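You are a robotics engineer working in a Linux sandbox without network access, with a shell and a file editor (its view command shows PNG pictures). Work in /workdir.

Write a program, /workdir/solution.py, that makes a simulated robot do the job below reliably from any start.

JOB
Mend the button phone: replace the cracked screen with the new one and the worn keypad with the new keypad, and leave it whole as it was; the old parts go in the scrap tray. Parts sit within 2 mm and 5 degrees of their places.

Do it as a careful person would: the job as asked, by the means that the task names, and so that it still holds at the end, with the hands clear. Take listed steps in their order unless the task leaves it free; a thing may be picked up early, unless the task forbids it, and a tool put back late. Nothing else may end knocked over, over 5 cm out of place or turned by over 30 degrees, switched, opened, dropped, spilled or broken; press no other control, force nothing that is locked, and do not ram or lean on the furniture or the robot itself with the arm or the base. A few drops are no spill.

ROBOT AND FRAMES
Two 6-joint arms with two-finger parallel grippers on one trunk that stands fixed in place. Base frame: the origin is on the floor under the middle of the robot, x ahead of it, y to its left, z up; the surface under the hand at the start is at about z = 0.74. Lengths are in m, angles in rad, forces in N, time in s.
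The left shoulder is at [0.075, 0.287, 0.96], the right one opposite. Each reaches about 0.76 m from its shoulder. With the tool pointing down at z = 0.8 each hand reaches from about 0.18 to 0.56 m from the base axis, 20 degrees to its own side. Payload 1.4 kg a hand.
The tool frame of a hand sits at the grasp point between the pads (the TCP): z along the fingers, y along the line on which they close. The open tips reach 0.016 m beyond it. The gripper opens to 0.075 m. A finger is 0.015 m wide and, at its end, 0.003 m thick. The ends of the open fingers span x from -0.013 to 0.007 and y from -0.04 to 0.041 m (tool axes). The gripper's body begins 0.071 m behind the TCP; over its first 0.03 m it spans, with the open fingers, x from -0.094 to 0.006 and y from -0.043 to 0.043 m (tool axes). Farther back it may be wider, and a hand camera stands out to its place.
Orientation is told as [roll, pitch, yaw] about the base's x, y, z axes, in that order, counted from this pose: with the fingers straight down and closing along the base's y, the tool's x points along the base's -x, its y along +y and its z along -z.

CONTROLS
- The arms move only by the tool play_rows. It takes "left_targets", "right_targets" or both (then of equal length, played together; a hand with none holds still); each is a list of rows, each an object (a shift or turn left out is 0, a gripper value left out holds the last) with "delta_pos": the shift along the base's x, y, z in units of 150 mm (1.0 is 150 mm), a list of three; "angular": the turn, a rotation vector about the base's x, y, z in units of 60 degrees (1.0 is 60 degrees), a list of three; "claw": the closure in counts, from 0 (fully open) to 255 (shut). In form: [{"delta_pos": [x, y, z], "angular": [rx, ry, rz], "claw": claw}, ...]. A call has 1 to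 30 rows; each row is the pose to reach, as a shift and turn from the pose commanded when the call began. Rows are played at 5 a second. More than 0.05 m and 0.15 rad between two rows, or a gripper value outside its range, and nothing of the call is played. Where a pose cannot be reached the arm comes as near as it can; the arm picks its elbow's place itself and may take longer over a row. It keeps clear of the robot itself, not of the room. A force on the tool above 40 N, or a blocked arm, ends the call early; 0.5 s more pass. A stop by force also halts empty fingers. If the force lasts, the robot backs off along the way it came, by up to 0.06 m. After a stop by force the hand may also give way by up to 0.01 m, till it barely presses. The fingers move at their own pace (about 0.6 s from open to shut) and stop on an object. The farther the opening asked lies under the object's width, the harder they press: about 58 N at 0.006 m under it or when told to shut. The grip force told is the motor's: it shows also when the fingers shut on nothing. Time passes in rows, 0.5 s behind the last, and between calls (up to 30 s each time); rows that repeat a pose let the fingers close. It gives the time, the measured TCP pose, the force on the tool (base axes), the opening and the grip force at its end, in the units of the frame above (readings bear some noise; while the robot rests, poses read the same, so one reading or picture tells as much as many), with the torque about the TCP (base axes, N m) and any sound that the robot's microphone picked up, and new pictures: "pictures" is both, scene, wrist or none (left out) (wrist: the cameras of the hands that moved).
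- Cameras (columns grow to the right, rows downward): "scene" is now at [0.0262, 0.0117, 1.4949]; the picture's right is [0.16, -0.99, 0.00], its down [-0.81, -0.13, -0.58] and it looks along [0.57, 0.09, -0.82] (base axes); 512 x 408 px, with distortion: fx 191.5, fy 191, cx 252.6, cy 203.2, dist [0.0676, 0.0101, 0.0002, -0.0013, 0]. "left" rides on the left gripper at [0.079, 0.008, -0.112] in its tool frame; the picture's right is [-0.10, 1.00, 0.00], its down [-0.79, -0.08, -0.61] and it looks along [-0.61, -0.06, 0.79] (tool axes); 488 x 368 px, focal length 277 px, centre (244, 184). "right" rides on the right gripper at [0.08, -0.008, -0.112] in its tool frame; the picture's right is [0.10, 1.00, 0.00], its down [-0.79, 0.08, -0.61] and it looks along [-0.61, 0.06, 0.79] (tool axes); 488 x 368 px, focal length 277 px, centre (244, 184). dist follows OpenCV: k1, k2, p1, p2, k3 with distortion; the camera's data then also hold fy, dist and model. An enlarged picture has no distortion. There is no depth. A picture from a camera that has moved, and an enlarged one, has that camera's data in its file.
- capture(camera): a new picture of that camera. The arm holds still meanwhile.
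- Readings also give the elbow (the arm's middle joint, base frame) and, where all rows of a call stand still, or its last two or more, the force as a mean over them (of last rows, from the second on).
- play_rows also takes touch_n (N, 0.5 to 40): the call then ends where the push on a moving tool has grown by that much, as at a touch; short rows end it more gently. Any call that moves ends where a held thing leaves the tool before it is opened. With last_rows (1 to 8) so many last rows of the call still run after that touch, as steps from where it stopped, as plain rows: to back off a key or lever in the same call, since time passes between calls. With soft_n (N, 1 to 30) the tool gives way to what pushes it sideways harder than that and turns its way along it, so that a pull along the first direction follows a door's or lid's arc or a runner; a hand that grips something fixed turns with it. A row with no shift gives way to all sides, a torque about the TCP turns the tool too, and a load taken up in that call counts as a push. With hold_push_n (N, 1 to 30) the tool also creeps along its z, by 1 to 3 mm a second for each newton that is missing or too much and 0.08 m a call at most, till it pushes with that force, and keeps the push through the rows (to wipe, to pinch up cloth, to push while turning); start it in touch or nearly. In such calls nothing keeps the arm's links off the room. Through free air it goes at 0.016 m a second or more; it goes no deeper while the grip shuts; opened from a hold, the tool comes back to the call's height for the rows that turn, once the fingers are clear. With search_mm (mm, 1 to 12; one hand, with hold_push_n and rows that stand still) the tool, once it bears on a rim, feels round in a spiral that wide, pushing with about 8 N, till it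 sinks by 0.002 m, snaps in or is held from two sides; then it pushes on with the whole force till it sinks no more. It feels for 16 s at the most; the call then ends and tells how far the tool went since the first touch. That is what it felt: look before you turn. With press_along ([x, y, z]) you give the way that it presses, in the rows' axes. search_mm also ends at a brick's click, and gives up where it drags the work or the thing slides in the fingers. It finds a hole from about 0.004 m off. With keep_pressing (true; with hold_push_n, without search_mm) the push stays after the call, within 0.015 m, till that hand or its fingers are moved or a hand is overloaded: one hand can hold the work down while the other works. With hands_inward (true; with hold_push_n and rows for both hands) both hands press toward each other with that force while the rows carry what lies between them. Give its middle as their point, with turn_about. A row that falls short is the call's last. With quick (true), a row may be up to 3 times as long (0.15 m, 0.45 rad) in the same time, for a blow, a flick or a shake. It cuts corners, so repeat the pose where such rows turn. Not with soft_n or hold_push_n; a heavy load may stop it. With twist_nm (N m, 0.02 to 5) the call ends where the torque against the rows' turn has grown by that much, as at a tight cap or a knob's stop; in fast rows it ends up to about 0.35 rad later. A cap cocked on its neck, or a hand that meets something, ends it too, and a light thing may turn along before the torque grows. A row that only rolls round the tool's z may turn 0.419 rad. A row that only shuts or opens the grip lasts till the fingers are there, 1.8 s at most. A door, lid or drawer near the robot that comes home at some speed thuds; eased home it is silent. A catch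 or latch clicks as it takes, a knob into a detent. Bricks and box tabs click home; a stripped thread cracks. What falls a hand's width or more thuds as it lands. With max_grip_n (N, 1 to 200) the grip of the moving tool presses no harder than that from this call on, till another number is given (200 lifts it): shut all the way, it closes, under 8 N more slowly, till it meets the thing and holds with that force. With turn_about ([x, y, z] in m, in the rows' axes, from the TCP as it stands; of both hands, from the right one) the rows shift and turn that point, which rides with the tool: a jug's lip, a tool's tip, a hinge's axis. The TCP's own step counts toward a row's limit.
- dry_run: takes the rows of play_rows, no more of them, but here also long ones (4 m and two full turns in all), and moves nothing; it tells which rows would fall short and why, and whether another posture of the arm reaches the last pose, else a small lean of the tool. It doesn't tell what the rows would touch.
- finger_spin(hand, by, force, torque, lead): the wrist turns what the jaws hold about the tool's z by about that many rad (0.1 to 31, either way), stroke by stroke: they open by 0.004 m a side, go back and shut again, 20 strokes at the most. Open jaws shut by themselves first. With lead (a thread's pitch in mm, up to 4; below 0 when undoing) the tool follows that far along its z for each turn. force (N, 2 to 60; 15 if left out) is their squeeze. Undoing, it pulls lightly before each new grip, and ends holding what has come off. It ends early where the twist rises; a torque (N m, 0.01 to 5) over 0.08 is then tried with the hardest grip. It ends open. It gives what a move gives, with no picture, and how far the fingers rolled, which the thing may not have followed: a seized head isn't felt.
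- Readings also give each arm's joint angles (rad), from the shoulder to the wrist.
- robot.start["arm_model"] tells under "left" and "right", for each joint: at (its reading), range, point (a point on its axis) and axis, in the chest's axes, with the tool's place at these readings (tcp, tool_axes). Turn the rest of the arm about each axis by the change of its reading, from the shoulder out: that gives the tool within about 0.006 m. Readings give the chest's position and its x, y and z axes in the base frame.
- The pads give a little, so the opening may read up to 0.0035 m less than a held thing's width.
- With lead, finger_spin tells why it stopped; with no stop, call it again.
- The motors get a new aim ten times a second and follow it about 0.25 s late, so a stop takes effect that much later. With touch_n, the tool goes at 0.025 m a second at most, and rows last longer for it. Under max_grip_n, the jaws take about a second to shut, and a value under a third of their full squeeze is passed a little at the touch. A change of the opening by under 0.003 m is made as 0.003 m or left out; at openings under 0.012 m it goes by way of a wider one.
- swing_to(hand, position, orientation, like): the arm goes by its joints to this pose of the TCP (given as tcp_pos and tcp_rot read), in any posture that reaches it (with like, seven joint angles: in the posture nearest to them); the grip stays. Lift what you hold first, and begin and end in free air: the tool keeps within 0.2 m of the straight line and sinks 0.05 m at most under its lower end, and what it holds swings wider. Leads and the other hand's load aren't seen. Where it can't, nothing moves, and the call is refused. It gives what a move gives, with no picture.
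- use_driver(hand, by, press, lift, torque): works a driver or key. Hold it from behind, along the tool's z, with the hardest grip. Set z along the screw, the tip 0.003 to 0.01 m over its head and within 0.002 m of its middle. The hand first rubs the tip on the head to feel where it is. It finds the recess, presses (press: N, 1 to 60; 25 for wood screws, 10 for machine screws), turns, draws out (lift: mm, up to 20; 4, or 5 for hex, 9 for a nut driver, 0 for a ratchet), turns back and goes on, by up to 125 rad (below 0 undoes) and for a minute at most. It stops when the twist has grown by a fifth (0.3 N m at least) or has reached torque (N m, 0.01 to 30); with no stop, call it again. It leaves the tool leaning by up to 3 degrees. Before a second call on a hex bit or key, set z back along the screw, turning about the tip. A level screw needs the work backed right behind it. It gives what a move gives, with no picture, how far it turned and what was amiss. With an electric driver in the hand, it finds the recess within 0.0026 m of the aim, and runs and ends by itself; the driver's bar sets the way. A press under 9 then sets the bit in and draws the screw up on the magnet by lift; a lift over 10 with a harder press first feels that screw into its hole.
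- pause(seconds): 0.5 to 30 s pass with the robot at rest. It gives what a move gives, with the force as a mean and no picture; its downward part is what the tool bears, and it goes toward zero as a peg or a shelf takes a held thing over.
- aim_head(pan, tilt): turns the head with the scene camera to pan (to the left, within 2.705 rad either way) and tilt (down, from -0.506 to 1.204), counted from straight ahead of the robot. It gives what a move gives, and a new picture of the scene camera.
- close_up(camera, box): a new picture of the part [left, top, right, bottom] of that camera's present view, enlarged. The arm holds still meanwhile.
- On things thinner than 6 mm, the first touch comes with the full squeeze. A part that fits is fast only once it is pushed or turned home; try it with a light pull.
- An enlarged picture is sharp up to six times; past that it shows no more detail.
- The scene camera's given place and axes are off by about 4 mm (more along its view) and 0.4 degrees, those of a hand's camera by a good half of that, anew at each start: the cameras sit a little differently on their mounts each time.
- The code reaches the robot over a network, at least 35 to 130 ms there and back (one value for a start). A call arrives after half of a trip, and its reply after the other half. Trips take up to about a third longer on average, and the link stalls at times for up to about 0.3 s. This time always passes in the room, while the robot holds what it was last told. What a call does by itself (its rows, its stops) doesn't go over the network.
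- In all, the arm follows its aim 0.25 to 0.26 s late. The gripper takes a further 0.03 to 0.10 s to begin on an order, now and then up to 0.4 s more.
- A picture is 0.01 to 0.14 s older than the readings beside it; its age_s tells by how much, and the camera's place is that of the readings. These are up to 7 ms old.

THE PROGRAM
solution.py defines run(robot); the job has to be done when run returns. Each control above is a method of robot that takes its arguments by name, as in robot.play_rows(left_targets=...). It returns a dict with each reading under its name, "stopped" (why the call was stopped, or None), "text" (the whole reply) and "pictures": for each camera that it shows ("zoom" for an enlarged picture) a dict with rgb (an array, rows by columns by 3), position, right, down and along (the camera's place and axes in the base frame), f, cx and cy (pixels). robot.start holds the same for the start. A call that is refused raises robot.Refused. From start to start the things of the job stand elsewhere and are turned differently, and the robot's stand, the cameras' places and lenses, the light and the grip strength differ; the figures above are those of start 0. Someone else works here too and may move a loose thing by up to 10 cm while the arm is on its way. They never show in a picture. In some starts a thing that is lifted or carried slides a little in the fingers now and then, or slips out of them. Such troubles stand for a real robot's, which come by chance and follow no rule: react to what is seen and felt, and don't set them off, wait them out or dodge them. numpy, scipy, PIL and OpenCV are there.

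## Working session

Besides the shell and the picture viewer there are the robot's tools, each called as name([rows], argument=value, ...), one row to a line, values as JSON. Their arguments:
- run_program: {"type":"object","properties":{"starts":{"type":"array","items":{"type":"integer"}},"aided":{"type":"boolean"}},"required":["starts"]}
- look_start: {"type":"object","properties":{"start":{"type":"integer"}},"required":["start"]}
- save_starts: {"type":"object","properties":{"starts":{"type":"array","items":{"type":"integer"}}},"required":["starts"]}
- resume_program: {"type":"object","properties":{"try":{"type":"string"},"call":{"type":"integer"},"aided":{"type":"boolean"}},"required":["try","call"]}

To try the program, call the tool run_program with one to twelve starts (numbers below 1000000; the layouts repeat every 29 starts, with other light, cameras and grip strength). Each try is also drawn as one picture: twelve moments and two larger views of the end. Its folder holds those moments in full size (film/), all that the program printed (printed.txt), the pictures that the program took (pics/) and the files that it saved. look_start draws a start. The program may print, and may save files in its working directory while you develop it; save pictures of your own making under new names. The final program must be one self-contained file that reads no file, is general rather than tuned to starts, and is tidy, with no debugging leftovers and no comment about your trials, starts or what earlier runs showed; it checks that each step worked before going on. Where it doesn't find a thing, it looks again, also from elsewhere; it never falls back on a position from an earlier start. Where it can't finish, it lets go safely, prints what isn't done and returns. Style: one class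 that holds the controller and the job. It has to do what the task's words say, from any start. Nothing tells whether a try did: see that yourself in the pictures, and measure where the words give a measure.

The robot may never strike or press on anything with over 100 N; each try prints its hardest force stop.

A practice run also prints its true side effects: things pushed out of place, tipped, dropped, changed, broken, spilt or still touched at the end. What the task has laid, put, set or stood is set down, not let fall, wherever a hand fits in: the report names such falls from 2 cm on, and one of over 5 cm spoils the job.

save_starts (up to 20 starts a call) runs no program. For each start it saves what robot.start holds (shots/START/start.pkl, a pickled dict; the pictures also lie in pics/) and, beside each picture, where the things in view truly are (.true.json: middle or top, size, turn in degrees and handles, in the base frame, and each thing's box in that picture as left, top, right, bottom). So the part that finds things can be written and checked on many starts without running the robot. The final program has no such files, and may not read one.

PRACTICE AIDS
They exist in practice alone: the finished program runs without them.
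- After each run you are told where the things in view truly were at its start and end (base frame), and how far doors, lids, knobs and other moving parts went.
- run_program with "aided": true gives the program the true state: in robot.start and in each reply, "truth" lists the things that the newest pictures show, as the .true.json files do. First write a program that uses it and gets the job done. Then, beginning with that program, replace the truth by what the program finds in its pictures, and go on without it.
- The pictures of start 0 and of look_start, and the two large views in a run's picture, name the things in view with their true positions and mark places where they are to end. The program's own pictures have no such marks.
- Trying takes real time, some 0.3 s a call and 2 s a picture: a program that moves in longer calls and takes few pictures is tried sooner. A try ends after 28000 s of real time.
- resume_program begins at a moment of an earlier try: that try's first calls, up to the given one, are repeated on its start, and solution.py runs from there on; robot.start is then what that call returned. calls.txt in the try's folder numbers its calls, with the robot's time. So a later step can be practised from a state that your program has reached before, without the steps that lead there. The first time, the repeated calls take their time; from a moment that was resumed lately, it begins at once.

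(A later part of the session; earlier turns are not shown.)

```bash
cd /workdir; cat src/z_debug.py; cat mk.sh; cat rs.py; ls runs/035_start97; tail -60 runs/035_start97/log.txt | cut -c1-220
```

```text
# ======== debug
import pickle, traceback, inspect, time
np.set_printoptions(precision=1,suppress=True,linewidth=200,floatmode='fixed')
DROP=0.0
def dd(a,b):
    d=difference(a,b); d[3:]=np.degrees(d[3:]); return d
NU=[]; LOG=[]; OUT=[]; TR=[]; RNG=np.random.default_rng()
def say(*a): OUT.append(' '.join(str(x) for x in a))
class Counted:
    def __init__(s,r): s._r=r; s.n=0; s.T={}
    def __getattr__(s,k):
        a=getattr(s._r,k)
        if k in('start','Refused'): return a
        def f(**kw):
            s.n+=1; r=a(**kw)
            for t in r.get('truth') or []: s.T[t['name']]=t
            extra=[l for l in r['text'].split('\n') if l and 'of its own' not in l and not l.startswith(('left','right','chest','head ','t:','picture','truth','stopped'))]
            if extra or r.get('stopped'): say('  !!',s.n,k,r.get('stopped'),extra)
            return r
        return f
_track=track
def track(view,scene,index,*a):
    p,sc=_track(view,scene,index,*a); sc2=list(scene); sc2[index]=(scene[index][0],p); view.fits.append((sc2,index,sc,scene[index][1])); return p,sc
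_adjust=adjust
def adjust(*a):
    global AG
    r=_adjust(*a)
    if len(a[1].points) and not hasattr(a[1],'owners'): AG=r[1].mean()
    return r
class Debug(PhoneMender):
    dropped=()
    def zoom(s,*a):
        v=super().zoom(*a); v.n=s.robot.n; v.fits=[]; v.truth=dict(s.robot.T); v.state={t.name:(t.pose,t.face,t.fitted) for t in s.things}; LOG.append(v); return v
    def sight(s,view,thing,shift,turn,**k):
        n=len(view.fits)
        try: p=super().sight(view,thing,shift,turn,**k)
        except RuntimeError: say('  sight FAIL',view.n,thing.name,'%.2f'%view.fits[-1][2]); raise
        say('  sight',view.n,thing.name,' '.join('%.2f'%f[2] for f in view.fits[n:]),dd(p,thing.pose)); return p
    def register(s,h,view,*a):
        T=s.tool(h); k=len(view.fits)
        try: super().register(h,view,*a)
        finally: say('  sight',view.n,'phone',' '.join('%.2f'%f[2] for f in view.fits[k:][::-1]),dd(T,s.tool(h)))
    def best_match(s,*a):
        b=super().best_match(*a); s.sc.append(round(b[0],2)); return b
    def spot(s,view,thing,*a,**k):
        old=thing.pose; s.sc=[]; r=super().spot(view,thing,*a,**k); say('  spot',getattr(view,'n','o%d'%s.robot.n),thing.name,r,s.sc,dd(thing.pose,np.eye(4) if old is None else old) if r else '','FACE DOWN' if thing.face else '')
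        if r and hasattr(view,'fits'): view.fits.append((*s.scene(view,thing,thing.pose),0,None))
        return r
    def settle(s,h,g,*a):
        n=s.robot.n; e=dd(s.tool(h),g); super().settle(h,g,*a); say('  settle',e,s.robot.n-n,dd(s.tool(h),g))
    def nudge(s,h,g):
        q=s.joints_for(h,s.read(h)); c0=s.joints_for(h,h.command); e=difference(g,s.tool(h)); super().nudge(h,g)
        NU.append(dict(n=s.robot.n,hand=h.name,q=q,c0=c0,e=e,J=forward(h.chain,q)[1],c=s.joints_for(h,h.command),q1=s.joints_for(h,s.read(h)),by=inspect.currentframe().f_back.f_code.co_name,load=h.load and h.load.name))
    def follow(s,h,*a):
        try: super().follow(h,*a)
        finally:
            q=s.joints_for(h,s.read(h)); c=solve_joints(h.chain,h.command,q); TR.append(' '.join(str(x) for x in (s.robot.n,h.name[0],inspect.currentframe().f_back.f_back.f_code.co_name,s.tool(h)[:3,3],'lag',None if c is None else np.round(1000*(c-q)).astype(int),s.reading[h.name+'_wrist_force'],'w%.1f'%s.width(h),s.reading[h.name+'_finger_force'])))
    def press(s,h,f,**k):
        T=s.tool(h); super().press(h,f,**k); say('  press',f,s.reading[h.name+'_wrist_force'],dd(s.tool(h),T))
    def misfit(s,p):
        r=super().misfit(p); t=s.robot.T.get(p.name,{}); say(' MISFIT',s.robot.n,inspect.currentframe().f_back.f_code.co_name,p.name,np.array(r),np.round(dd(inverse(s.phone.pose)@p.pose,p.seat),2).tolist(),t.get('centre'),t.get('tilt')); return r
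    def choose_grip(s,p,*a):
        t=time.process_time(); h,g=super().choose_grip(p,*a); say('GRIP',s.robot.n,p.name,dd(p.pose,np.eye(4)),h.name,np.round(g.posture,2).tolist(),'z %.1f open %.0f cost %.1f %.0fs'%(g.tool[2,3],g.opening-g.size,g.cost,time.process_time()-t)); return h,g
    def calibrate(s,h):
        if h.calibrated: return
        M=h.mount; super().calibrate(h); say(' calib',h.name,'%.2f'%AG,dd(h.mount,M),dd(s.tool(h),s.read(h)))
    def pick(s,p,*a):
        h=super().pick(p,*a); say(' picked',s.robot.n,'w %.1f'%s.width(h),'corner',apply(inverse(h.held),[6.2,0,0]),dd(inverse(h.held)@DOWN,np.eye(4))[3:]); return h
    def carry(s,h,dest,height):
        p=h.load; place=dest(h,p,inverse(h.held)); key=(p.name,dest.__name__)
        if place is not None and key not in s.dropped and (p is s.shell or dest!=s.bench_place):
            s.dropped+=(key,)
            if RNG.random()<DROP:
                s.rise(h); a=s.tool(h); b=place@inverse(h.held); b[2,3]=a[2,3]; u=RNG.uniform(0,0.9); d=difference(b,a)*u
                s.move(h,moved(a,d[:3],d[3:])); say('PRINT drop %.2f'%u); h.load=None; s.play(h,[h.command]*2,width=75); h.load=p
                s.play(h,[moved(h.command,(0,0,20))]*2); s.play(h,[h.command]*5,width=0)
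        super().carry(h,dest,height)
    def meeting(s,g,t):
        t0=time.process_time(); p,grip=super().meeting(g,t); say('MEETING',s.robot.n,g.name,p[:3,3],grip[:3,3],grip[:3,1],np.round(solve_joints(g.chain,p@inverse(g.held@g.load.flip)),2).tolist(),np.round(solve_joints(t.chain,p@grip),2).tolist(),'%.0fs'%(time.process_time()-t0)); say('PRINT turn'); return p,grip
    skip=None
    def attempt(s,step,*parts):
        if s.skip is not None:
            s.skip-=1
            if s.skip>=0: return True
            s.skip=None; s.search()
            if STOP: super().attempt(step,*parts); return False
        return super().attempt(step,*parts)
RESUME=STOP=None
def resumed(R):
    import base64,zlib
    start,state,step=pickle.loads(zlib.decompress(base64.b64decode(RESUME))); now=R.start; R.start=start
    m=Debug(R); m.reading={**start,**now}; m.skip=step
    for h in m.hands: h.command=m.read(h)
    for t in m.things: t.pose,t.face,t.fitted=state[t.name]; t.installed=t.fitted and t.name.startswith("new")
    for h in m.hands:
        for _ in range(2):
            try: m.swing(h,moved(h.command,(0,0,5))); m.play(h,[h.command]*3,width=75); break
            except RuntimeError: pass
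    return m
def run(robot):
    import builtins
    global print
    def print(*a): say('PRINT',R.n,*a)
    R=Counted(robot)
    try: (resumed(R) if RESUME else Debug(R)).mend()
    except Exception: say('CRASH',traceback.format_exc()[-500:])
    for v in LOG: v.rgb=None
    pickle.dump(LOG,open('log.pkl','wb')); pickle.dump(NU,open('nu.pkl','wb')); open('trace.txt','w').write('\n'.join(TR)+'\n'); open('log.txt','w').write('\n'.join(OUT)+'\n')
    builtins.print('; '.join(l[6:].replace('Mishap: ','') for l in OUT if l.startswith(('CRASH','PRINT'))))
cat src/[a-y]_*.py > solution.py
if [ "$1" != final ]; then sed "s/^DROP=0.0/DROP=${1:-0.0}/" src/z_debug.py >> solution.py; fi
python3 -m py_compile solution.py
# rs.py run call step : debug build that resumes with the logged state
from lib import *
import base64,zlib
run,call,step=sys.argv[1],int(sys.argv[2]),int(sys.argv[3])
L=pickle.load(open(f'runs/{run}/log.pkl','rb')); v=[v for v in L if v.n<=call][-1]
st=pickle.load(open('shots/%s/start.pkl'%run.split('start')[1],'rb'))
for p in st['pictures'].values(): p['rgb']=np.zeros(np.shape(p['rgb']),'u1')
if hasattr(v,'state'): state=v.state
else:
    T=v.truth; P=lambda n,z=None: pose(T[n]['centre'][0]*1000,T[n]['centre'][1]*1000,z or TABLE+45,np.radians(T[n]['yaw']+90))
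    state={n:(P(n),0,False) for n in('cracked screen','worn keypad','new screen','new keypad','front shell')}
    state['scrap tray']=(None,0,False); state['parts mat']=(None,0,False); state['phone']=(truth(int(run.split('start')[1]))['front shell']@pose(z=-26),0,False)
os.system('bash mk.sh'); open('solution.py','a').write('\nRESUME=%r\n'%base64.b64encode(zlib.compress(pickle.dumps((st,state,step)))))
if len(sys.argv)>4: open('solution.py','a').write('STOP=1\n')
calls.txt
film
film.png
log.pkl
log.txt
nu.pkl
pics
printed.txt
solution.py
trace.txt
PRINT 386 Mishap: the left camera does not show the phone
  !! 387 play_rows None ['stops so far: 1']
  !! 388 swing_to None ['stops so far: 1']
  !! 389 aim_head None ['stops so far: 1']
  spot o391 scrap tray True [1.83] [-0.0 -0.0  0.0  0.0  0.0 -0.0] 
  spot o391 parts mat True [1.91] [ 0.1 -0.0  0.0  0.0  0.0 -0.0] 
  spot o391 cracked screen True [1.63] [-0.0 -0.0  0.0  0.0  0.0  0.0] 
  spot o391 new screen True [1.81] [-0.0 -0.0  0.0  0.2  0.0  0.2] 
  spot o391 worn keypad False [0.94, 1.09, 0.0, 0.22]  
  spot o391 front shell True [1.77] [-0.0  0.0  0.0  0.1  0.0  0.0] 
GRIP 391 new screen [552.6  17.9 765.8   0.0   0.2   0.4] left [0.0, 0.54, 0.0] z 4.4 open 18 cost 0.6 0s
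  !! 392 play_rows None ['stops so far: 1']
  !! 393 swing_to None ['stops so far: 1']
  sight 394 phone 0.47 0.47 0.46 0.48 [0.0 0.0 0.0 0.0 0.0 0.0]
PRINT 394 Mishap: the left camera does not show the phone
  !! 395 play_rows None ['stops so far: 1']
  !! 396 swing_to None ['stops so far: 1']
  !! 397 aim_head None ['stops so far: 1']
  spot o399 scrap tray True [1.83] [-0.0 -0.0  0.0  0.0  0.0  0.0] 
  spot o399 parts mat True [1.91] [-0.1  0.0  0.0  0.0  0.0  0.0] 
  spot o399 cracked screen True [1.63] [ 0.0 -0.0 -0.0 -0.0  0.0 -0.0] 
  spot o399 new screen True [1.81] [ 0.0  0.0 -0.0 -0.3 -0.0 -0.2] 
  spot o399 worn keypad False [0.92, 1.12, 0.0, 0.0]  
  spot o399 front shell True [1.77] [ 0.0  0.0 -0.0  0.0 -0.0 -0.0] 
GRIP 399 new screen [552.6  17.9 765.8  -0.3   0.2   0.2] left [0.0, 0.54, 0.0] z 4.4 open 18 cost 0.6 0s
  !! 400 play_rows None ['stops so far: 1']
  !! 401 swing_to None ['stops so far: 1']
  sight 402 phone 0.48 0.48 0.48 0.48 [0.0 0.0 0.0 0.0 0.0 0.0]
PRINT 402 Mishap: the left camera does not show the phone
  !! 403 play_rows None ['stops so far: 1']
  !! 404 swing_to None ['stops so far: 1']
  !! 405 aim_head None ['stops so far: 1']
  spot o407 scrap tray True [1.84] [ 0.0  0.0  0.0  0.0  0.0 -0.0] 
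  spot o407 parts mat True [1.91] [ 0.1 -0.0  0.0  0.0  0.0 -0.0] 
  spot o407 cracked screen True [1.63] [-0.0  0.0  0.0  0.0 -0.0 -0.0] 
  spot o407 new screen True [1.81] [-0.0 -0.0  0.0  0.3  0.0  0.2] 
  spot o407 worn keypad False [0.95, 1.11, 0.0, 0.0]  
  spot o407 front shell True [1.77] [-0.0  0.0  0.0  0.0  0.0 -0.0] 
GRIP 407 new screen [552.6  17.9 765.8  -0.0   0.3   0.4] left [0.0, 0.54, 0.0] z 4.4 open 18 cost 0.6 0s
  !! 408 play_rows None ['stops so far: 1']
  !! 409 swing_to None ['stops so far: 1']
  sight 410 phone 0.46 0.47 0.46 0.50 [0.0 0.0 0.0 0.0 0.0 0.0]
PRINT 410 Mishap: the left camera does not show the phone
  !! 411 play_rows None ['stops so far: 1']
  !! 412 swing_to None ['stops so far: 1']
  !! 413 aim_head None ['stops so far: 1']
  spot o415 scrap tray True [1.83] [-0.0  0.0  0.0  0.0  0.0  0.0] 
  spot o415 parts mat True [1.91] [-0.1  0.0  0.0  0.0  0.0  0.0] 
  spot o415 cracked screen True [1.63] [-0.0  0.0 -0.0  0.0  0.0  0.0] 
  spot o415 new screen True [1.81] [ 0.0  0.0 -0.0 -0.2 -0.0 -0.2] 
  spot o415 worn keypad False [0.91, 1.11, 0.0, 0.0]  
  spot o415 front shell True [1.77] [-0.0 -0.0  0.0 -0.0  0.0  0.0] 
GRIP 415 new screen [552.6  17.9 765.8  -0.3   0.2   0.2] left [0.0, 0.54, 0.0] z 4.4 open 18 cost 0.6 0s
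  !! 416 play_rows None ['stops so far: 1']
  !! 417 swing_to None ['stops so far: 1']
  sight 418 phone 0.48 0.48 0.49 0.48 [0.0 0.0 0.0 0.0 0.0 0.0]
PRINT 418 Mishap: the left camera does not show the phone
  !! 419 play_rows None ['stops so far: 1']
  !! 420 swing_to None ['stops so far: 1']
PRINT 420 Not done: snapping the front shell on; checking that the old parts lie in the tray
```

```bash
cd /workdir; cat src/a_head.py src/b_model.py src/c_geom.py src/e_kin.py
```

```text
"""Mends the button phone: shell off, old parts into the scrap tray, new screen and keypad in, shell on.

Lengths are in mm, angles in rad, forces in N; poses are 4 x 4 matrices. A thing's frame lies in the middle of its
underside, with x toward the phone's screen end. A hand's frame is the tool frame, moved out to the fingertips.
"""
from itertools import product
from types import SimpleNamespace

import cv2
import numpy as np
from scipy.spatial.transform import Rotation


# ---------------------------------------------------------------- how things look

CORNERS = np.array([(1, -1), (1, 1), (-1, 1), (-1, -1)])
BENCH, FINGER, TRAY_RED, WALL_SHADE = (105, 135, 103), (40, 40, 38), (165, 61, 50), 0.7
FINGER_SECTIONS = [(-0.5, -5.5, 6, 0, 2.8), (-30.5, -33, 6, 0, 7), (-74.5, -75, 6, 0, 27)]
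TABLE, BOARD = 740.0, 26.0


def block(x, y, long, wide, radius, foot, top, colour, step=2.0, clear=False):
    """An upright prism on a rounded rectangle. Its edges are sampled every step mm, or not at all for 0.

    A clear block is a window or, without edges, a patch where anything may lie."""
    return SimpleNamespace(**locals())


def keypad_model(base, key, colours):
    return ([block(0, 0, 49.85, 40.65, 1.4, 0, 5.17, base)]
            + [block(15.76, 11.8 * j, 12.25, 11.05, 2, 5.17, 8.5, colours[j + 1]) for j in (-1, 0, 1)]
            + [block(6 - 8.1 * i, 11.8 * j, 7.35, 11.05, 2, 5.17, 8.5, key) for i in range(4) for j in (-1, 0, 1)])


def plain_model(long, wide, radius, foot, top, colour, step):
    """A thing of one colour, which is known by its outline against a strip of bench."""
    return [block(0, 0, 1.16 * long, 1.18 * wide, radius, 0, 0, BENCH, 0),
            block(0, 0, long, wide, radius, foot, top, colour, step)]


def shifted(model, x, y, z):
    return [block(**{**vars(b), "x": b.x + x, "y": b.y + y, "foot": b.foot + z, "top": b.top + z}) for b in model]


BRACKETS = [(x, inward, side) for x, inward in ((-52.1, 1), (0.1, -1), (1.9, 1), (50.1, -1)) for side in (-1, 1)]
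HOLDER = ([block(0, 0, 175.2, 83.4, 4.7, 0, 5.8, (58, 56, 57), 3)]
          + [block(81 * i, 35 * j, 7.1, 7.1, 3.55, 6.5, 6.5, (190, 188, 180), 1.5) for i, j in CORNERS]
          + [block(65.55, 0, 12.5, 33.7, 1, 23.7, 23.7, (120, 122, 125)),
             block(0, 0, 118, 50, 7.5, 20, BOARD, (45, 44, 44), 0),
             block(-65.55, 0, 12.5, 33.7, 1, 23.7, 23.7, (120, 122, 125)),
             block(-82, 0, 16, 12, 1, 21, 21, (150, 115, 40), 0),
             block(0, 0, 108, 44, 3.2, BOARD, BOARD, (45, 115, 70))]
          + [block(8.6 * i - 44.38, 11.8 * j, 4.82, 4.82, 2.41, BOARD, BOARD, (205, 165, 65), 2.5)
             for i in range(5) for j in (-1, 0, 1)]
          + [block(*chip, 0, BOARD, BOARD, (50, 48, 46))
             for chip in ((8, 0, 3, 20), (30, 8, 12, 12), (24, -9, 8, 6), (36, -9, 6, 8))]
          + [block(x + 1.8 * i, 21.6 * j, 4.8, 1.2, 0, BOARD, 28.3, (30, 30, 30), 0) for x, i, j in BRACKETS]
          + [block(x, 19.8 * j, 1.2, 4.8, 0, BOARD, 28.3, (30, 30, 30), 0) for x, _, j in BRACKETS])
SHELL = [block(0, 0, 117.85, 49.9, 7.1, 0, 7, (48, 85, 145)),
         block(-26, 0, 45.4, 36.3, 0, 7.64, 7.64, (90, 90, 60), clear=True),
         block(26.47, 0, 39.9, 36.4, 0, 7.64, 7.64, (70, 75, 60), clear=True),
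         block(51.8, 0, 1.6, 12, 0.8, 7.64, 7.64, (30, 30, 30))]
SCREEN = [block(0, 0, 45.6, 40.55, 1, 0, 5.37, (195, 190, 180), 1.5),
          block(0, 0, 42.85, 37.85, 0, 5.37, 5.37, (48, 54, 54), 1),
          block(-19.27, 0, 4.3, 37.85, 0, 5.37, 5.37, (190, 125, 40), 1)]
NEW_KEYPAD = keypad_model((135, 135, 132), (200, 198, 190), [(180, 52, 45), (58, 58, 60), (45, 135, 65)])
WORN_KEYPAD = keypad_model((115, 92, 56), (162, 132, 74), [(150, 90, 62), (115, 92, 62), (110, 110, 58)])
SHELL_BACK = [block(0, 0, 117.85, 49.9, 7.1, 0.64, 7.64, (48, 85, 145))] + shifted(SHELL[1:3], 0, 0, -7)
SCREEN_BACK = plain_model(45.6, 40.55, 1, 0, 5.37, (195, 190, 180), 1.5)
NEW_KEYPAD_BACK = plain_model(49.85, 40.65, 1.4, 3.3, 8.5, (160, 160, 156), 1.5)
WORN_KEYPAD_BACK = plain_model(49.85, 40.65, 1.4, 3.3, 8.5, (150, 125, 70), 1.5)
TRAY = (plain_model(150, 110, 10, 0, 24, TRAY_RED, 4)
        + [block(0, 0, 140, 100, 7, 4, 4, TRAY_RED, 0), block(0, 0, 124, 64, 7, 4, 4, TRAY_RED, 0, clear=True)])
MAT = (plain_model(160, 80, 9, 0, 3, (185, 175, 160), 4)
       + [block(42 * i, 0, 66, 52, 2, 3, 3, (185, 175, 160), 0, clear=True) for i in (-1, 1)]
       + [block(42 * i, 0, 32, 28, 2, 3, 13, (170, 160, 145), 0, clear=True) for i in (-1, 1)])


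# ---------------------------------------------------------------- poses

def pose(x=0.0, y=0.0, z=0.0, yaw=0.0, pitch=0.0, roll=0.0):
    matrix = np.eye(4)
    matrix[:3, :3] = Rotation.from_euler("xyz", [roll, pitch, yaw]).as_matrix()
    matrix[:3, 3] = x, y, z
    return matrix


def inverse(matrix):
    return np.linalg.inv(matrix)


def apply(matrix, points):
    return np.asarray(points, float) @ matrix[:3, :3].T + matrix[:3, 3]


def moved(matrix, shift=(0, 0, 0), turn=(0, 0, 0)):
    """The pose shifted, and turned about its own origin, in the outer frame's axes."""
    result = matrix.copy()
    result[:3, :3] = Rotation.from_rotvec(turn).as_matrix() @ matrix[:3, :3]
    result[:3, 3] += shift
    return result


def difference(goal, now):
    """The shift and the rotation vector that take one pose to the other."""
    turn = Rotation.from_matrix(goal[:3, :3] @ now[:3, :3].T).as_rotvec()
    return np.r_[goal[:3, 3] - now[:3, 3], turn]


def straight_path(start, end, step):
    """Poses from start (left out) to end, at most step mm and 0.12 rad apart."""
    change = difference(end, start)
    count = int(max(length(change[:3]) / step, length(change[3:]) / 0.12)) + 1
    return [moved(start, *np.split(change * (k + 1) / count, 2)) for k in range(count)]


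def yaw_of(matrix):
    return float(np.arctan2(-matrix[0, 1], matrix[1, 1]))


def standing(matrix):
    return pose(*matrix[:2, 3], TABLE, yaw_of(matrix))


def length(vector):
    return float(np.linalg.norm(vector))


# ---------------------------------------------------------------- arm kinematics

DOWN = np.diag([-1.0, 1, -1, 1])
TIPS = pose(z=16.5)
TIP_CORNER = 6.2
EYE = (79, 0, -128)
HAND_BODY = np.array([(x, side * y, z) for side in (-1, 1) for x, y, z in (
    (57, 28, -106), (101, 28, -112), (101, 28, -150), (0, 70, -110), (6, 43, -87), (-94, 43, -87))])
TRUNK_FRONT, TRUNK_TOP = 180, 852
JOINT_STIFFNESS = np.array([80, 80, 80, 10, 10, 10]) * 1000.0
JOINT_ROOM = np.array([0.15, 0.15, 0.55, 0.1, 0.15, 0.15])
JOINT_LAG = np.array([2.5, 10, 3, 1, 2.5, 2.5]) / 1000


def make_chain(reading, hand):
    """The six joints of an arm in the base frame, from the robot's own arm model."""
    model = reading["arm_model"][hand]
    chest, tool = np.eye(4), np.eye(4)
    chest[:3, :3] = Rotation.from_matrix(np.transpose(reading["chest axes"])).as_matrix()
    chest[:3, 3] = 1000 * np.array(reading["chest position"])
    tool[:3, :3] = Rotation.from_matrix(np.transpose(model["tool_axes"])).as_matrix()
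    tool[:3, 3] = 1000 * np.array(model["tcp"])
    used = np.linalg.norm(model["axis"], axis=1) > 0.5
    axes = np.array(model["axis"])[used] @ chest[:3, :3].T
    return SimpleNamespace(at=np.array(model["at"])[used], limits=np.array(model["range"])[used],
                           tool=chest @ tool @ TIPS, points=apply(chest, 1000 * np.array(model["point"])[used]),
                           axes=axes / np.linalg.norm(axes, axis=1, keepdims=True))


def forward(chain, joints):
    """The tool's pose and its Jacobian at these joint angles."""
    frame, points, axes = np.eye(4), [], []
    turns = Rotation.from_rotvec(chain.axes * (joints - chain.at)[:, None]).as_matrix()
    for point, axis, turn in zip(chain.points, chain.axes, turns):
        points.append(apply(frame, point))
        axes.append(frame[:3, :3] @ axis)
        link = np.eye(4)
        link[:3, :3], link[:3, 3] = turn, point - turn @ point
        frame = frame @ link
    tool = frame @ chain.tool
    return tool, np.c_[np.cross(axes, tool[:3, 3] - np.array(points)), axes].T


def solve_joints(chain, tool, near=None):
    """Joint angles, near any given ones, that reach the tool's pose, or None."""
    joints = chain.limits.mean(axis=1) if near is None else near
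    weights, least = np.array([1, 1, 1, 200, 200, 200]), np.inf
    for _ in range(40):
        now, jacobian = forward(chain, joints)
        miss, jacobian = weights * difference(tool, now), weights[:, None] * jacobian
        if length(miss) < 0.005:
            return joints
        if length(miss) > 0.99 * least:
            break
        step = np.linalg.solve(jacobian.T @ jacobian + (1 + miss @ miss) * np.eye(6), jacobian.T @ miss)
        joints, least = np.clip(joints + step, *chain.limits.T), length(miss)
    return None


def joint_room(chain, tool):
    """How far all joints are from their limits with the tool at this pose."""
    joints = solve_joints(chain, tool)
    return 0.0 if joints is None else np.abs(joints - chain.limits.T).min()


def grip_pose(lean, height):
    """A hand that leans forward over the middle of a part, with its lowest point at this height."""
    return pose(10 * abs(lean) - 7, 0, height + 11.5 * max(-lean, 0), pitch=-lean) @ DOWN @ pose(-TIP_CORNER)


def finger_sweep(size, opening):
    """Points in the hand's frame on the room that the fingers need to shut from an opening to a size."""
    tips = product((-5.5, 0, 6), np.linspace(size / 2 + 1, opening / 2 + 3.5, 5), [0])
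    flanks = [(x, opening / 2 + y, z) for back, y, z in ((-15, 5, -10), (-33, 7.5, -30)) for x in (back, 6)]
    return np.array([(x, side * y, z) for x, y, z in list(tips) + flanks for side in (-1, 1)])
```

```bash
cd /workdir; cat src/d_vision.py
```

```text
# ---------------------------------------------------------------- pictures

def make_view(picture):
    """A picture with its lens and the pose that the robot gives for its camera."""
    camera = np.eye(4)
    axes = np.column_stack([picture["right"], picture["down"], picture["along"]])
    camera[:3, :3] = Rotation.from_matrix(axes).as_matrix()
    camera[:3, 3] = 1000 * np.asarray(picture["position"])
    return SimpleNamespace(rgb=np.asarray(picture["rgb"], np.float32), camera=camera, f=picture["f"],
                           centre=np.array([picture["cx"], picture["cy"]]) - 0.5, fingers=[])


def project(view, points):
    """Pixels of points given in the camera's frame."""
    return view.f * points[..., :2] / np.maximum(points[..., 2:], 5.0) + view.centre


def sample(image, pixels, mode=cv2.INTER_LINEAR):
    return cv2.remap(image, pixels.astype(np.float32), None, mode, borderMode=cv2.BORDER_REPLICATE)


def stitched(views, centre, span):
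    """Joins pictures taken from one point into a view straight down on this part of the bench, 1 mm a pixel."""
    eye = views[0].camera[:3, 3]
    x, y = np.meshgrid(np.arange(-span[0], span[0]), np.arange(span[1], -span[1], -1))
    ground = np.stack([x, y, 0 * x], -1) + centre
    rgb = np.zeros(ground.shape, np.float32)
    for view in views:
        pixels = project(view, apply(inverse(view.camera), ground))
        inside = np.all((pixels >= 0) & (pixels < view.rgb.shape[1::-1]), axis=-1)
        rgb[inside] = sample(view.rgb, pixels, cv2.INTER_CUBIC)[inside].clip(0, 255)
    return SimpleNamespace(rgb=rgb, camera=pose(*eye, roll=np.pi), f=eye[2] - centre[2], fingers=[],
                           centre=(eye - ground[0, 0])[:2] * (1, -1))


def outline(block, step):
    """Points round a block's rounded rectangle, and the outward normals there."""
    half = np.array([block.long, block.wide]) / 2 - block.radius
    points, normals = [], []
    for k, (start, end) in enumerate(zip(CORNERS, np.roll(CORNERS, -1, 0))):
        count = int(np.ceil(length((end - start) * half) / step))
        for share in (np.arange(count) + 0.5) / max(count, 1):
            points.append((start + share * (end - start)) * half)
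            normals.append(k * np.pi / 2)
        count = int(np.ceil(2 * block.radius / step)) if block.radius >= 1 else 0
        for share in (np.arange(count) + 0.5) / max(count, 1):
            points.append(end * half)
            normals.append((k + share) * np.pi / 2)
    normals = np.c_[np.cos(normals), np.sin(normals)]
    return np.array(points) + block.radius * normals + (block.x, block.y), normals


def polygon(block, z):
    half = np.array([block.long, block.wide]) / 2 - block.radius
    angles = (np.arange(4)[:, None] + np.linspace(0, 1, 7)) * np.pi / 2
    arcs = block.radius * np.stack([np.cos(angles), np.sin(angles)], -1)
    flat = (np.roll(CORNERS, -1, 0)[:, None] * half + arcs).reshape(-1, 2) + (block.x, block.y)
    return np.c_[flat, np.full(len(flat), z)]


def fill(image, pixels, value):
    hull = cv2.convexHull(np.round(16 * np.clip(pixels, -8000, 8000)).astype(np.int32))
    cv2.fillConvexPoly(image, hull, value, shift=4)


def paint(view, scene, index):
    """Draws the (model, pose in the camera) pairs from the lowest up, as a map of face numbers.

    Gives the map, the faces' colours, and the number of each model's first face. A block has two faces, wall
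    and top; face 0 is the bench and face 1 the fingers. The indexed model shows through windows above it."""
    faces = np.zeros(view.rgb.shape[:2], np.float32)
    colours, firsts = [BENCH, FINGER], []
    for number, (model, placed) in enumerate(scene):
        firsts.append(len(colours))
        below = faces.copy()
        for block in model:
            top = project(view, apply(placed, polygon(block, block.top)))
            if block.foot < block.top:
                foot = project(view, apply(placed, polygon(block, block.foot)))
                fill(faces, np.vstack([top, foot]), len(colours))
            fill(faces, top, len(colours) + 1)
            if block.clear and number > index:
                faces = np.where(faces == len(colours) + 1, below, faces)
            colours += [np.multiply(block.colour, WALL_SHADE), block.colour]
    hidden = np.zeros(faces.shape, np.uint8)
    for piece in view.fingers:
        fill(hidden, project(view, piece), 1)
    faces[cv2.dilate(hidden, np.ones((9, 9), np.uint8)) > 0] = 1
    return faces, np.array(colours, float), firsts


def visible_edges(view, scene, index):
    """The edge points of one model of the scene that the camera should see.

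    Gives the points, their outward normals in the picture and the change of colour along those normals.
    The edges of the blue shell and strongly coloured outlines are told by their hue alone."""
    model, placed = scene[index]
    faces, colours, firsts = paint(view, scene, index)
    points, tangents, owners = [], [], []
    for k, block in enumerate(model):
        if block.step:
            flat, normals = outline(block, block.step)
            for side, z in enumerate((block.foot, block.top)):
                if side or block.foot < block.top:
                    points.append(np.c_[flat, np.full(len(flat), z)])
                    tangents.append(np.c_[-normals[:, 1], normals[:, 0], np.zeros(len(flat))])
                    owners.append(np.full(len(flat), firsts[index] + 2 * k + side))
    points, tangents, owners = np.vstack(points), np.vstack(tangents), np.concatenate(owners)
    pixels = project(view, apply(placed, points))
    along = project(view, apply(placed, points + 0.1 * tangents)) - pixels
    normals = np.c_[-along[:, 1], along[:, 0]] / (np.linalg.norm(along, axis=1, keepdims=True) + 1e-9)
    inner, outer = sample(faces, np.stack([pixels - 1.5 * normals, pixels + 1.5 * normals]),
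                          cv2.INTER_NEAREST).astype(int)
    change = colours[outer] - colours[inner]
    blue = colours[:, 2] > 2 * colours[:, 0]
    by_hue = blue[inner] | blue[outer] | ((outer == 0) & (change.std(axis=1) > 18))
    change -= (by_hue * change.mean(axis=1))[:, None]
    contrast = np.linalg.norm(change, axis=1)
    keep = (inner == owners) & (outer != 1) & (outer // 2 != owners // 2) & (contrast > 25)
    keep &= np.all((pixels > 4) & (pixels < np.array(faces.shape[::-1]) - 5), axis=1)
    return SimpleNamespace(points=points[keep], normals=normals[keep], change=change[keep] / contrast[keep, None],
                           owners=owners[keep] - firsts[index])


def match_edges(view, edges, placed, reach):
    """Looks along each normal, up to reach pixels, for the expected change of colour."""
    pixels = project(view, apply(placed, edges.points))
    offsets = np.arange(-reach - 1.5, reach + 1.6, 0.5)
    smooth = cv2.GaussianBlur(view.rgb, (0, 0), 0.7 if reach < 8 else 1.2)
    profiles = sample(smooth, pixels[:, None] + offsets[:, None] * edges.normals[:, None], cv2.INTER_CUBIC)
    levels = np.einsum("nkc,nc->nk", profiles, edges.change)
    slopes = levels[:, 4:] - levels[:, :-4]
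    middle, before, after = slopes[:, 1:-1], slopes[:, :-2], slopes[:, 2:]
    offsets = offsets[3:-3]
    strength = middle / (profiles[:, 3:-3].mean(axis=2) + 25)
    peaks = (middle >= before) & (middle >= after) & (strength > 0.07)
    merit = np.where(peaks, np.sqrt(np.abs(strength)) * np.exp(-0.5 * (offsets / reach) ** 2), 0)
    best = np.arange(len(pixels)), merit.argmax(axis=1)
    bend = np.minimum(before[best] - 2 * middle[best] + after[best], -1e-6)
    found = offsets[best[1]] + 0.25 * np.clip((before[best] - after[best]) / bend, -1, 1)
    return pixels + found[:, None] * edges.normals, merit[best] > 0


def adjust(view, edges, placed, prior, stiffness, reach):
    """Robust least squares of a pose on the matched edges, held toward a prior pose.

    Gives the pose and which edge points agree with it."""
    targets, valid = match_edges(view, edges, placed, reach)
    for scale in np.geomspace(max(reach, 2), max(reach / 4, 1.2), 6):
        points = apply(placed, edges.points)
        misses = np.sum((targets - project(view, points)) * edges.normals, axis=1)
        weights = valid * np.clip(1 - (misses / scale) ** 2, 0, 1) ** 2 / (1 + reach / 4) ** 2
        depth = points[:, 2:]
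        slope = view.f / depth * np.c_[edges.normals, -np.sum(edges.normals * points[:, :2] / depth, axis=1)]
        jacobian = np.c_[slope, np.cross(points - placed[:3, 3], slope)]
        step = np.linalg.solve(jacobian.T @ (weights[:, None] * jacobian) + stiffness,
                               jacobian.T @ (weights * misses) + stiffness @ difference(prior, placed))
        placed = moved(placed, step[:3], step[3:])
    return placed, valid & (np.abs(misses) < 1.2)


def firmness(shift, turn, axes=np.eye(3)):
    """The weight matrix of a prior with these spreads (mm, rad) along and about the given axes."""
    weights = np.zeros((6, 6))
    weights[:3, :3] = axes @ np.diag(np.ones(3) / np.square(shift)) @ axes.T
    weights[3:, 3:] = axes @ np.diag(np.ones(3) / np.square(turn)) @ axes.T
    return weights


def fit(view, scene, index, stiffness, reaches=(10, 5, 3, 2)):
    """Fits one model of the scene to the picture; gives its pose and the share of its edges that were found."""
    scene = list(scene)
    model, prior = scene[index]
    placed, score = prior, 0.0
    for reach in reaches:
        edges = visible_edges(view, scene, index)
        if len(edges.points) < 25:
            return prior, 0.0
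        placed, agree = adjust(view, edges, placed, prior, stiffness, reach)
        scene[index], score = (model, placed), float(agree.mean())
    return placed, score


def candidates(view, model, centre, span, turns, count, grain):
    """Likely poses of a model, turned in one of these ways, within span of centre, with their likeness.

    Its top is matched in a view from above with grain mm a pixel."""
    top = max(block.top for block in model)
    shapes = [polygon(block, 0) for block in model]
    radius = int(np.linalg.norm(np.vstack(shapes), axis=1).max() / grain) + 4
    axes = [c + grain * np.arange(-int(s / grain) - radius, int(s / grain) + radius + 1) for c, s in zip(centre, span)]
    x, y = np.meshgrid(*axes)
    ground = np.stack([x, y, np.full(x.shape, centre[2] + top)], -1)
    ray = centre - view.camera[:3, 3]
    smooth = cv2.GaussianBlur(view.rgb, (0, 0), max(0.4 * grain * view.f / length(ray), 0.3))
    above = shade_free(sample(smooth, project(view, apply(inverse(view.camera), ground))))
    scores = []
    for turn in turns:
        pattern = np.full((2 * radius + 1, 2 * radius + 1, 3), BENCH, np.float32)
        mask = np.zeros(pattern.shape[:2], np.uint8)
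        for block, shape in zip(model, shapes):
            corners = apply(turn, shape)
            corners = (corners - corners[:, 2:] * ray / ray[2])[:, :2] / grain + radius
            fill(pattern, corners, block.colour)
            fill(mask, corners, int(block.step > 0 or not block.clear))
        scores.append(cv2.matchTemplate(above, shade_free(pattern), cv2.TM_CCOEFF_NORMED, mask=mask))
    scores = np.nan_to_num(np.array(scores), nan=-1, posinf=-1, neginf=-1)
    headings, normals = np.array(turns)[:, :3, 0], np.array(turns)[:, :3, 2]
    found = []
    for _ in range(count):
        k, row, column = np.unravel_index(scores.argmax(), scores.shape)
        middle = pose(axes[0][column + radius], axes[1][row + radius], centre[2] + top)
        found.append((middle @ turns[k] @ pose(z=-top), float(scores.max())))
        alike = (headings @ headings[k] > 0.8) & (normals @ normals[k] > 0.99)
        scores[alike, max(row - 4, 0):row + 5, max(column - 4, 0):column + 5] = -1
    return found


def shade_free(rgb):
    """Brightness and two hues on a log scale, with the hues stressed, so that shadows count for little."""
    red, green, blue = cv2.split(np.log(cv2.GaussianBlur(rgb, (0, 0), 0.8) + 20))
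    return cv2.merge([(red + green + blue) / 3, 1.5 * (red - green), 1.5 * (blue - (red + green) / 2)])


def hue_miss(view, scene, index):
    """How far the hue in the picture is from that of one model of the scene, over the model's top faces."""
    faces, colours, firsts = paint(view, scene, index)
    tops = np.isin(faces, [firsts[index] + 2 * k + 1 for k, solid in enumerate(scene[index][0])
                           if solid.step and not solid.clear])
    if not tops.any():
        return np.inf
    seen, expected = (shade_free(np.float32([[rgb.mean(axis=0)]]))
                      for rgb in (view.rgb[tops], colours[faces[tops].astype(int)]))
    return length((seen - expected)[..., 1:])


def hues_against_bench(rgb):
    """How much redder and bluer each pixel is than the bench, which fills most of the picture."""
    hues = shade_free(rgb)[..., 1:]
    return hues - np.median(hues[rgb.any(axis=-1)], axis=0)


def finger_pieces(width):
    """The fingers at this opening as convex pieces in the tool's frame, the two tips first."""
    pieces = []
    for pair in zip(FINGER_SECTIONS, FINGER_SECTIONS[1:]):
        for side in (1, -1):
            pieces.append(np.array([(x, side * (width / 2 + y), z) for z, back, front, inner, outer in pair
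                                    for x in (back, front) for y in (inner, outer)]))
    return pieces


def finger_edges(view, tool, width):
    """Points on the outline of the fingertips, as seen with the tool at this pose in the camera."""
    points, normals = [], []
    for piece in finger_pieces(width)[:2]:
        pixels = project(view, apply(tool, piece))
        hull = cv2.convexHull(pixels.astype(np.float32), returnPoints=False).ravel()
        for a, b in zip(hull, np.roll(hull, -1)):
            if max(piece[a, 2], piece[b, 2]) == piece[:, 2].max():
                along = (pixels[b] - pixels[a]) / length(pixels[b] - pixels[a])
                for share in np.linspace(0.2, 0.8, 12):
                    points.append(piece[a] + share * (piece[b] - piece[a]))
                    normals.append((along[1], -along[0]))
    change = np.subtract(BENCH, FINGER) / length(np.subtract(BENCH, FINGER))
    return SimpleNamespace(points=np.array(points), normals=np.array(normals), change=np.tile(change, (len(points), 1)))


def slide_search(view, scene, index, reach):
    """Slides a model across the picture, up to reach pixels, to where its edges answer best."""
    placed = scene[index][1]
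    edges = visible_edges(view, scene, index)
    if len(edges.points) < 25:
        return placed, 0.0
    some = slice(None, None, len(edges.points) // 300 + 1)
    pixels, normals = project(view, apply(placed, edges.points[some]))[:, None], edges.normals[some, None]
    steps = np.arange(-reach, reach + 1, 2.0)
    shifts = np.stack(np.meshgrid(steps, steps), -1).reshape(-1, 2)
    smooth = cv2.GaussianBlur(view.rgb, (0, 0), 1.2)
    inner, outer = sample(smooth, pixels + shifts - 2 * normals), sample(smooth, pixels + shifts + 2 * normals)
    answers = np.einsum("nkc,nc->nk", outer - inner, edges.change[some]) / ((outer + inner)[..., 1] / 2 + 25)
    answers = np.tanh(np.maximum(answers, -0.05) / 0.5).mean(axis=0)
    shift = shifts[answers.argmax()] * np.median(apply(placed, edges.points)[:, 2]) / view.f
    return moved(placed, (*shift, 0)), float(answers.max())


def track(view, scene, index, shift, turn, good):
    """Fits a model that may lie off its pose by about shift (mm) and turn (rad), searching wider until it is good."""
    model, prior = scene[index]
    stiffness = firmness(shift, turn)
    reach = int(np.clip(2 * shift * view.f / prior[2, 3], 8, 44))

    def scene_with(placed):
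        return scene[:index] + [(model, placed)] + scene[index + 1:]

    def refined(placed):
        return fit(view, scene_with(placed), index, stiffness, (6, 4, 3, 2))

    best = refined(slide_search(view, scene, index, reach)[0])
    if best[1] < good:
        ray = prior[:3, 3] / length(prior[:3, 3])
        guesses = [moved(prior, 1.5 * shift * depth * ray) @ pose(yaw=turn * yaw, pitch=1.2 * turn * pitch)
                   for depth in (-1, 0, 1) for yaw in (-1, 0, 1) for pitch in (-1, 0, 1)]
        slid = sorted((slide_search(view, scene_with(guess), index, reach) for guess in guesses), key=lambda s: -s[1])
        best = max([best, refined(prior)] + [refined(placed) for placed, _ in slid[:3]], key=lambda f: f[1])
    return best
```

```bash
cd /workdir; grep -n "blocked" runs/035_start97/log.txt | head -3; n=$(grep -n "blocked" runs/035_start97/log.txt | head -1 | cut -d: -f1); sed -n "$((n-22)),$((n+40))p" runs/035_start97/log.txt | grep -v "stops so far: 1'\]$" | cut -c1-260; cat snap.py
```

```text
167:  !! 349 play_rows stopped in row 6 (left hand): the arm was blocked; the commanded pose is now the measured one ['heard: snap', 'stops so far: 1']
168:PRINT 349 Mishap: the left hand was stopped in row 6 (left hand): the arm was blocked; the commanded pose is now the measured one
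  sight 316 front shell 0.89 0.72 [-0.4 -0.0  0.4  0.0  0.0 -0.1]
 picked 316 w 48.8 corner [-1.4  0.0  1.3] [  0.0 -28.4   0.2]
  sight 320 front shell 0.91 [-0.2  0.1  0.1  0.1  0.0  0.1]
  sight 320 phone 0.83 [0.2 1.2 1.0 0.2 0.3 0.2]
  sight 322 front shell 0.90 [ 0.1 -0.0 -0.1  0.1 -0.0 -0.0]
  sight 322 phone 0.82 [ 0.0  0.1 -0.1  0.1 -0.1  0.1]
  sight 324 front shell 0.90 [-0.1 -0.0  0.1 -0.0 -0.0 -0.0]
  sight 324 phone 0.86 [ 0.3 -0.1 -0.3  0.1 -0.1 -0.1]
  settle [-0.9 -0.2  2.1 -0.1  0.2 -0.1] 1 [-0.7 -0.3 -0.1 -0.1 -0.1  0.0]
  settle [-0.7 -0.3  5.9 -0.1 -0.1  0.0] 8 [-0.0 -0.2  1.4 -0.0 -1.0  0.0]
  sight 334 front shell 0.90 [-0.1 -0.0  0.0  0.0 -0.0 -0.0]
  sight 334 phone 0.74 [-0.2 -1.1  0.5 -0.5 -0.4 -0.1]
  settle [ 0.1  0.8  1.0  0.5 -0.6  0.1] 5 [-0.2  0.2 -0.3  0.2 -0.5  0.0]
  sight 340 front shell 0.90 [ 0.2  0.0 -0.1  0.0 -0.1  0.0]
  sight 340 phone 0.77 [-0.0  0.4  0.2 -0.0  0.1  0.1]
  press 4 [0.1, -0.2, 4.7] [-1.4  0.1 -1.5  0.1  0.2  0.0]
  sight 345 front shell 0.90 [-0.1 -0.0  0.0 -0.0  0.2 -0.0]
  sight 345 phone 0.80 [-0.6 -0.3 -1.1 -0.0 -0.4 -0.1]
 MISFIT 345 insert front shell [1.0 1.0 1.2] [-0.83, 0.2, 0.97, 0.09, -0.19, 0.21] [0.52, 0.02, 0.771] 1
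  press 9 [1.2, -0.9, 7.0] [-1.8 -0.9 -1.8 -0.0  0.4 -0.3]
  press 14 [1.4, -0.1, 13.6] [-1.7  0.4 -2.2  0.1  0.4 -0.1]
  press 19 [1.3, -0.1, 17.0] [-1.2 -0.1 -2.1 -0.0  0.5 -0.1]
PRINT 349 Mishap: the left hand was stopped in row 6 (left hand): the arm was blocked; the commanded pose is now the measured one
  press 0 [-0.1, 0.3, 1.6] [-0.1 -0.4  1.1 -0.1 -0.1 -0.1]
  spot 362 front shell True [1.57] [ 0.5  0.0 -0.3  0.4  1.7  0.1] 
  spot o367 scrap tray True [1.84] [-0.0 -0.0  0.0  0.0  0.0  0.0] 
  spot o367 parts mat True [1.91] [ 0.1 -0.0  0.0  0.0  0.0 -0.0] 
  spot o367 cracked screen True [1.63] [-0.0  0.0 -0.0  0.0  0.0  0.0] 
  spot o367 worn keypad False [0.95, 1.12, 0.0, 0.0]  
  spot o367 front shell True [1.76] [-1.7 -0.9  2.1  1.2 -1.5 -0.2] 
GRIP 367 new screen [550.4  18.1 766.0   0.0   0.0   0.3] left [0.0, 0.54, 0.0] z 4.4 open 18 cost 0.6 0s
  sight 370 phone 0.47 0.47 0.47 0.47 [0.0 0.0 0.0 0.0 0.0 0.0]
PRINT 370 Mishap: the left camera does not show the phone
  spot o375 scrap tray True [1.83] [ 0.0  0.0  0.0  0.0  0.0 -0.0] 
  spot o375 parts mat True [1.91] [ 0.2 -0.0  0.0  0.0  0.0 -0.0] 
  spot o375 cracked screen True [1.63] [ 0.0 -0.0  0.0 -0.0 -0.0 -0.0] 
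  spot o375 new screen True [1.79] [ 2.2 -0.1 -0.2 -0.2  0.2 -0.0] 
  spot o375 worn keypad False [0.95, 1.1, 0.0, 0.0]  
  spot o375 front shell True [1.77] [-0.0 -0.0  0.0 -0.0  0.0 -0.0] 
GRIP 375 new screen [552.6  17.9 765.8  -0.2   0.2   0.2] left [0.0, 0.54, 0.0] z 4.4 open 18 cost 0.6 0s
import glob,re,sys
import numpy as np
R=[]
for r in sorted(glob.glob('runs/0*')):
    if int(r[5:8])<int(sys.argv[1]): continue
    try: L=open(r+'/log.txt').read().split('\n'); T={int(l.split()[0]):l for l in open(r+'/trace.txt') if l.strip()}
    except: continue
    for i,l in enumerate(L):
        if l.startswith(' picked'): lean=l.split('[')[2].split()[1]
        if 'heard: snap' in l:
            n=int(l.split()[1]); m=re.match(r'  press (\d+)',L[i+1]); g=lambda n:(re.search(r'lag \[(.*?)\] \[.*, (.*?)\]',T[n]))
            if not g(n): continue
            lag=np.array(g(n)[1].split(),int)
            R.append((lag[1],r[6:8]+'/'+r.split('start')[1],m and m[1],lean,lag[1:4].tolist(),g(n-1) and g(n-1)[2],g(n)[2]))
R.sort(reverse=True)
for x in R[:14]: print(*x[1:])
import collections; print(collections.Counter(x[2] for x in R))
print('before',sorted(float(x[5]) for x in R if x[5])[-8:],'after',sorted(float(x[6]) for x in R)[:10])
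```

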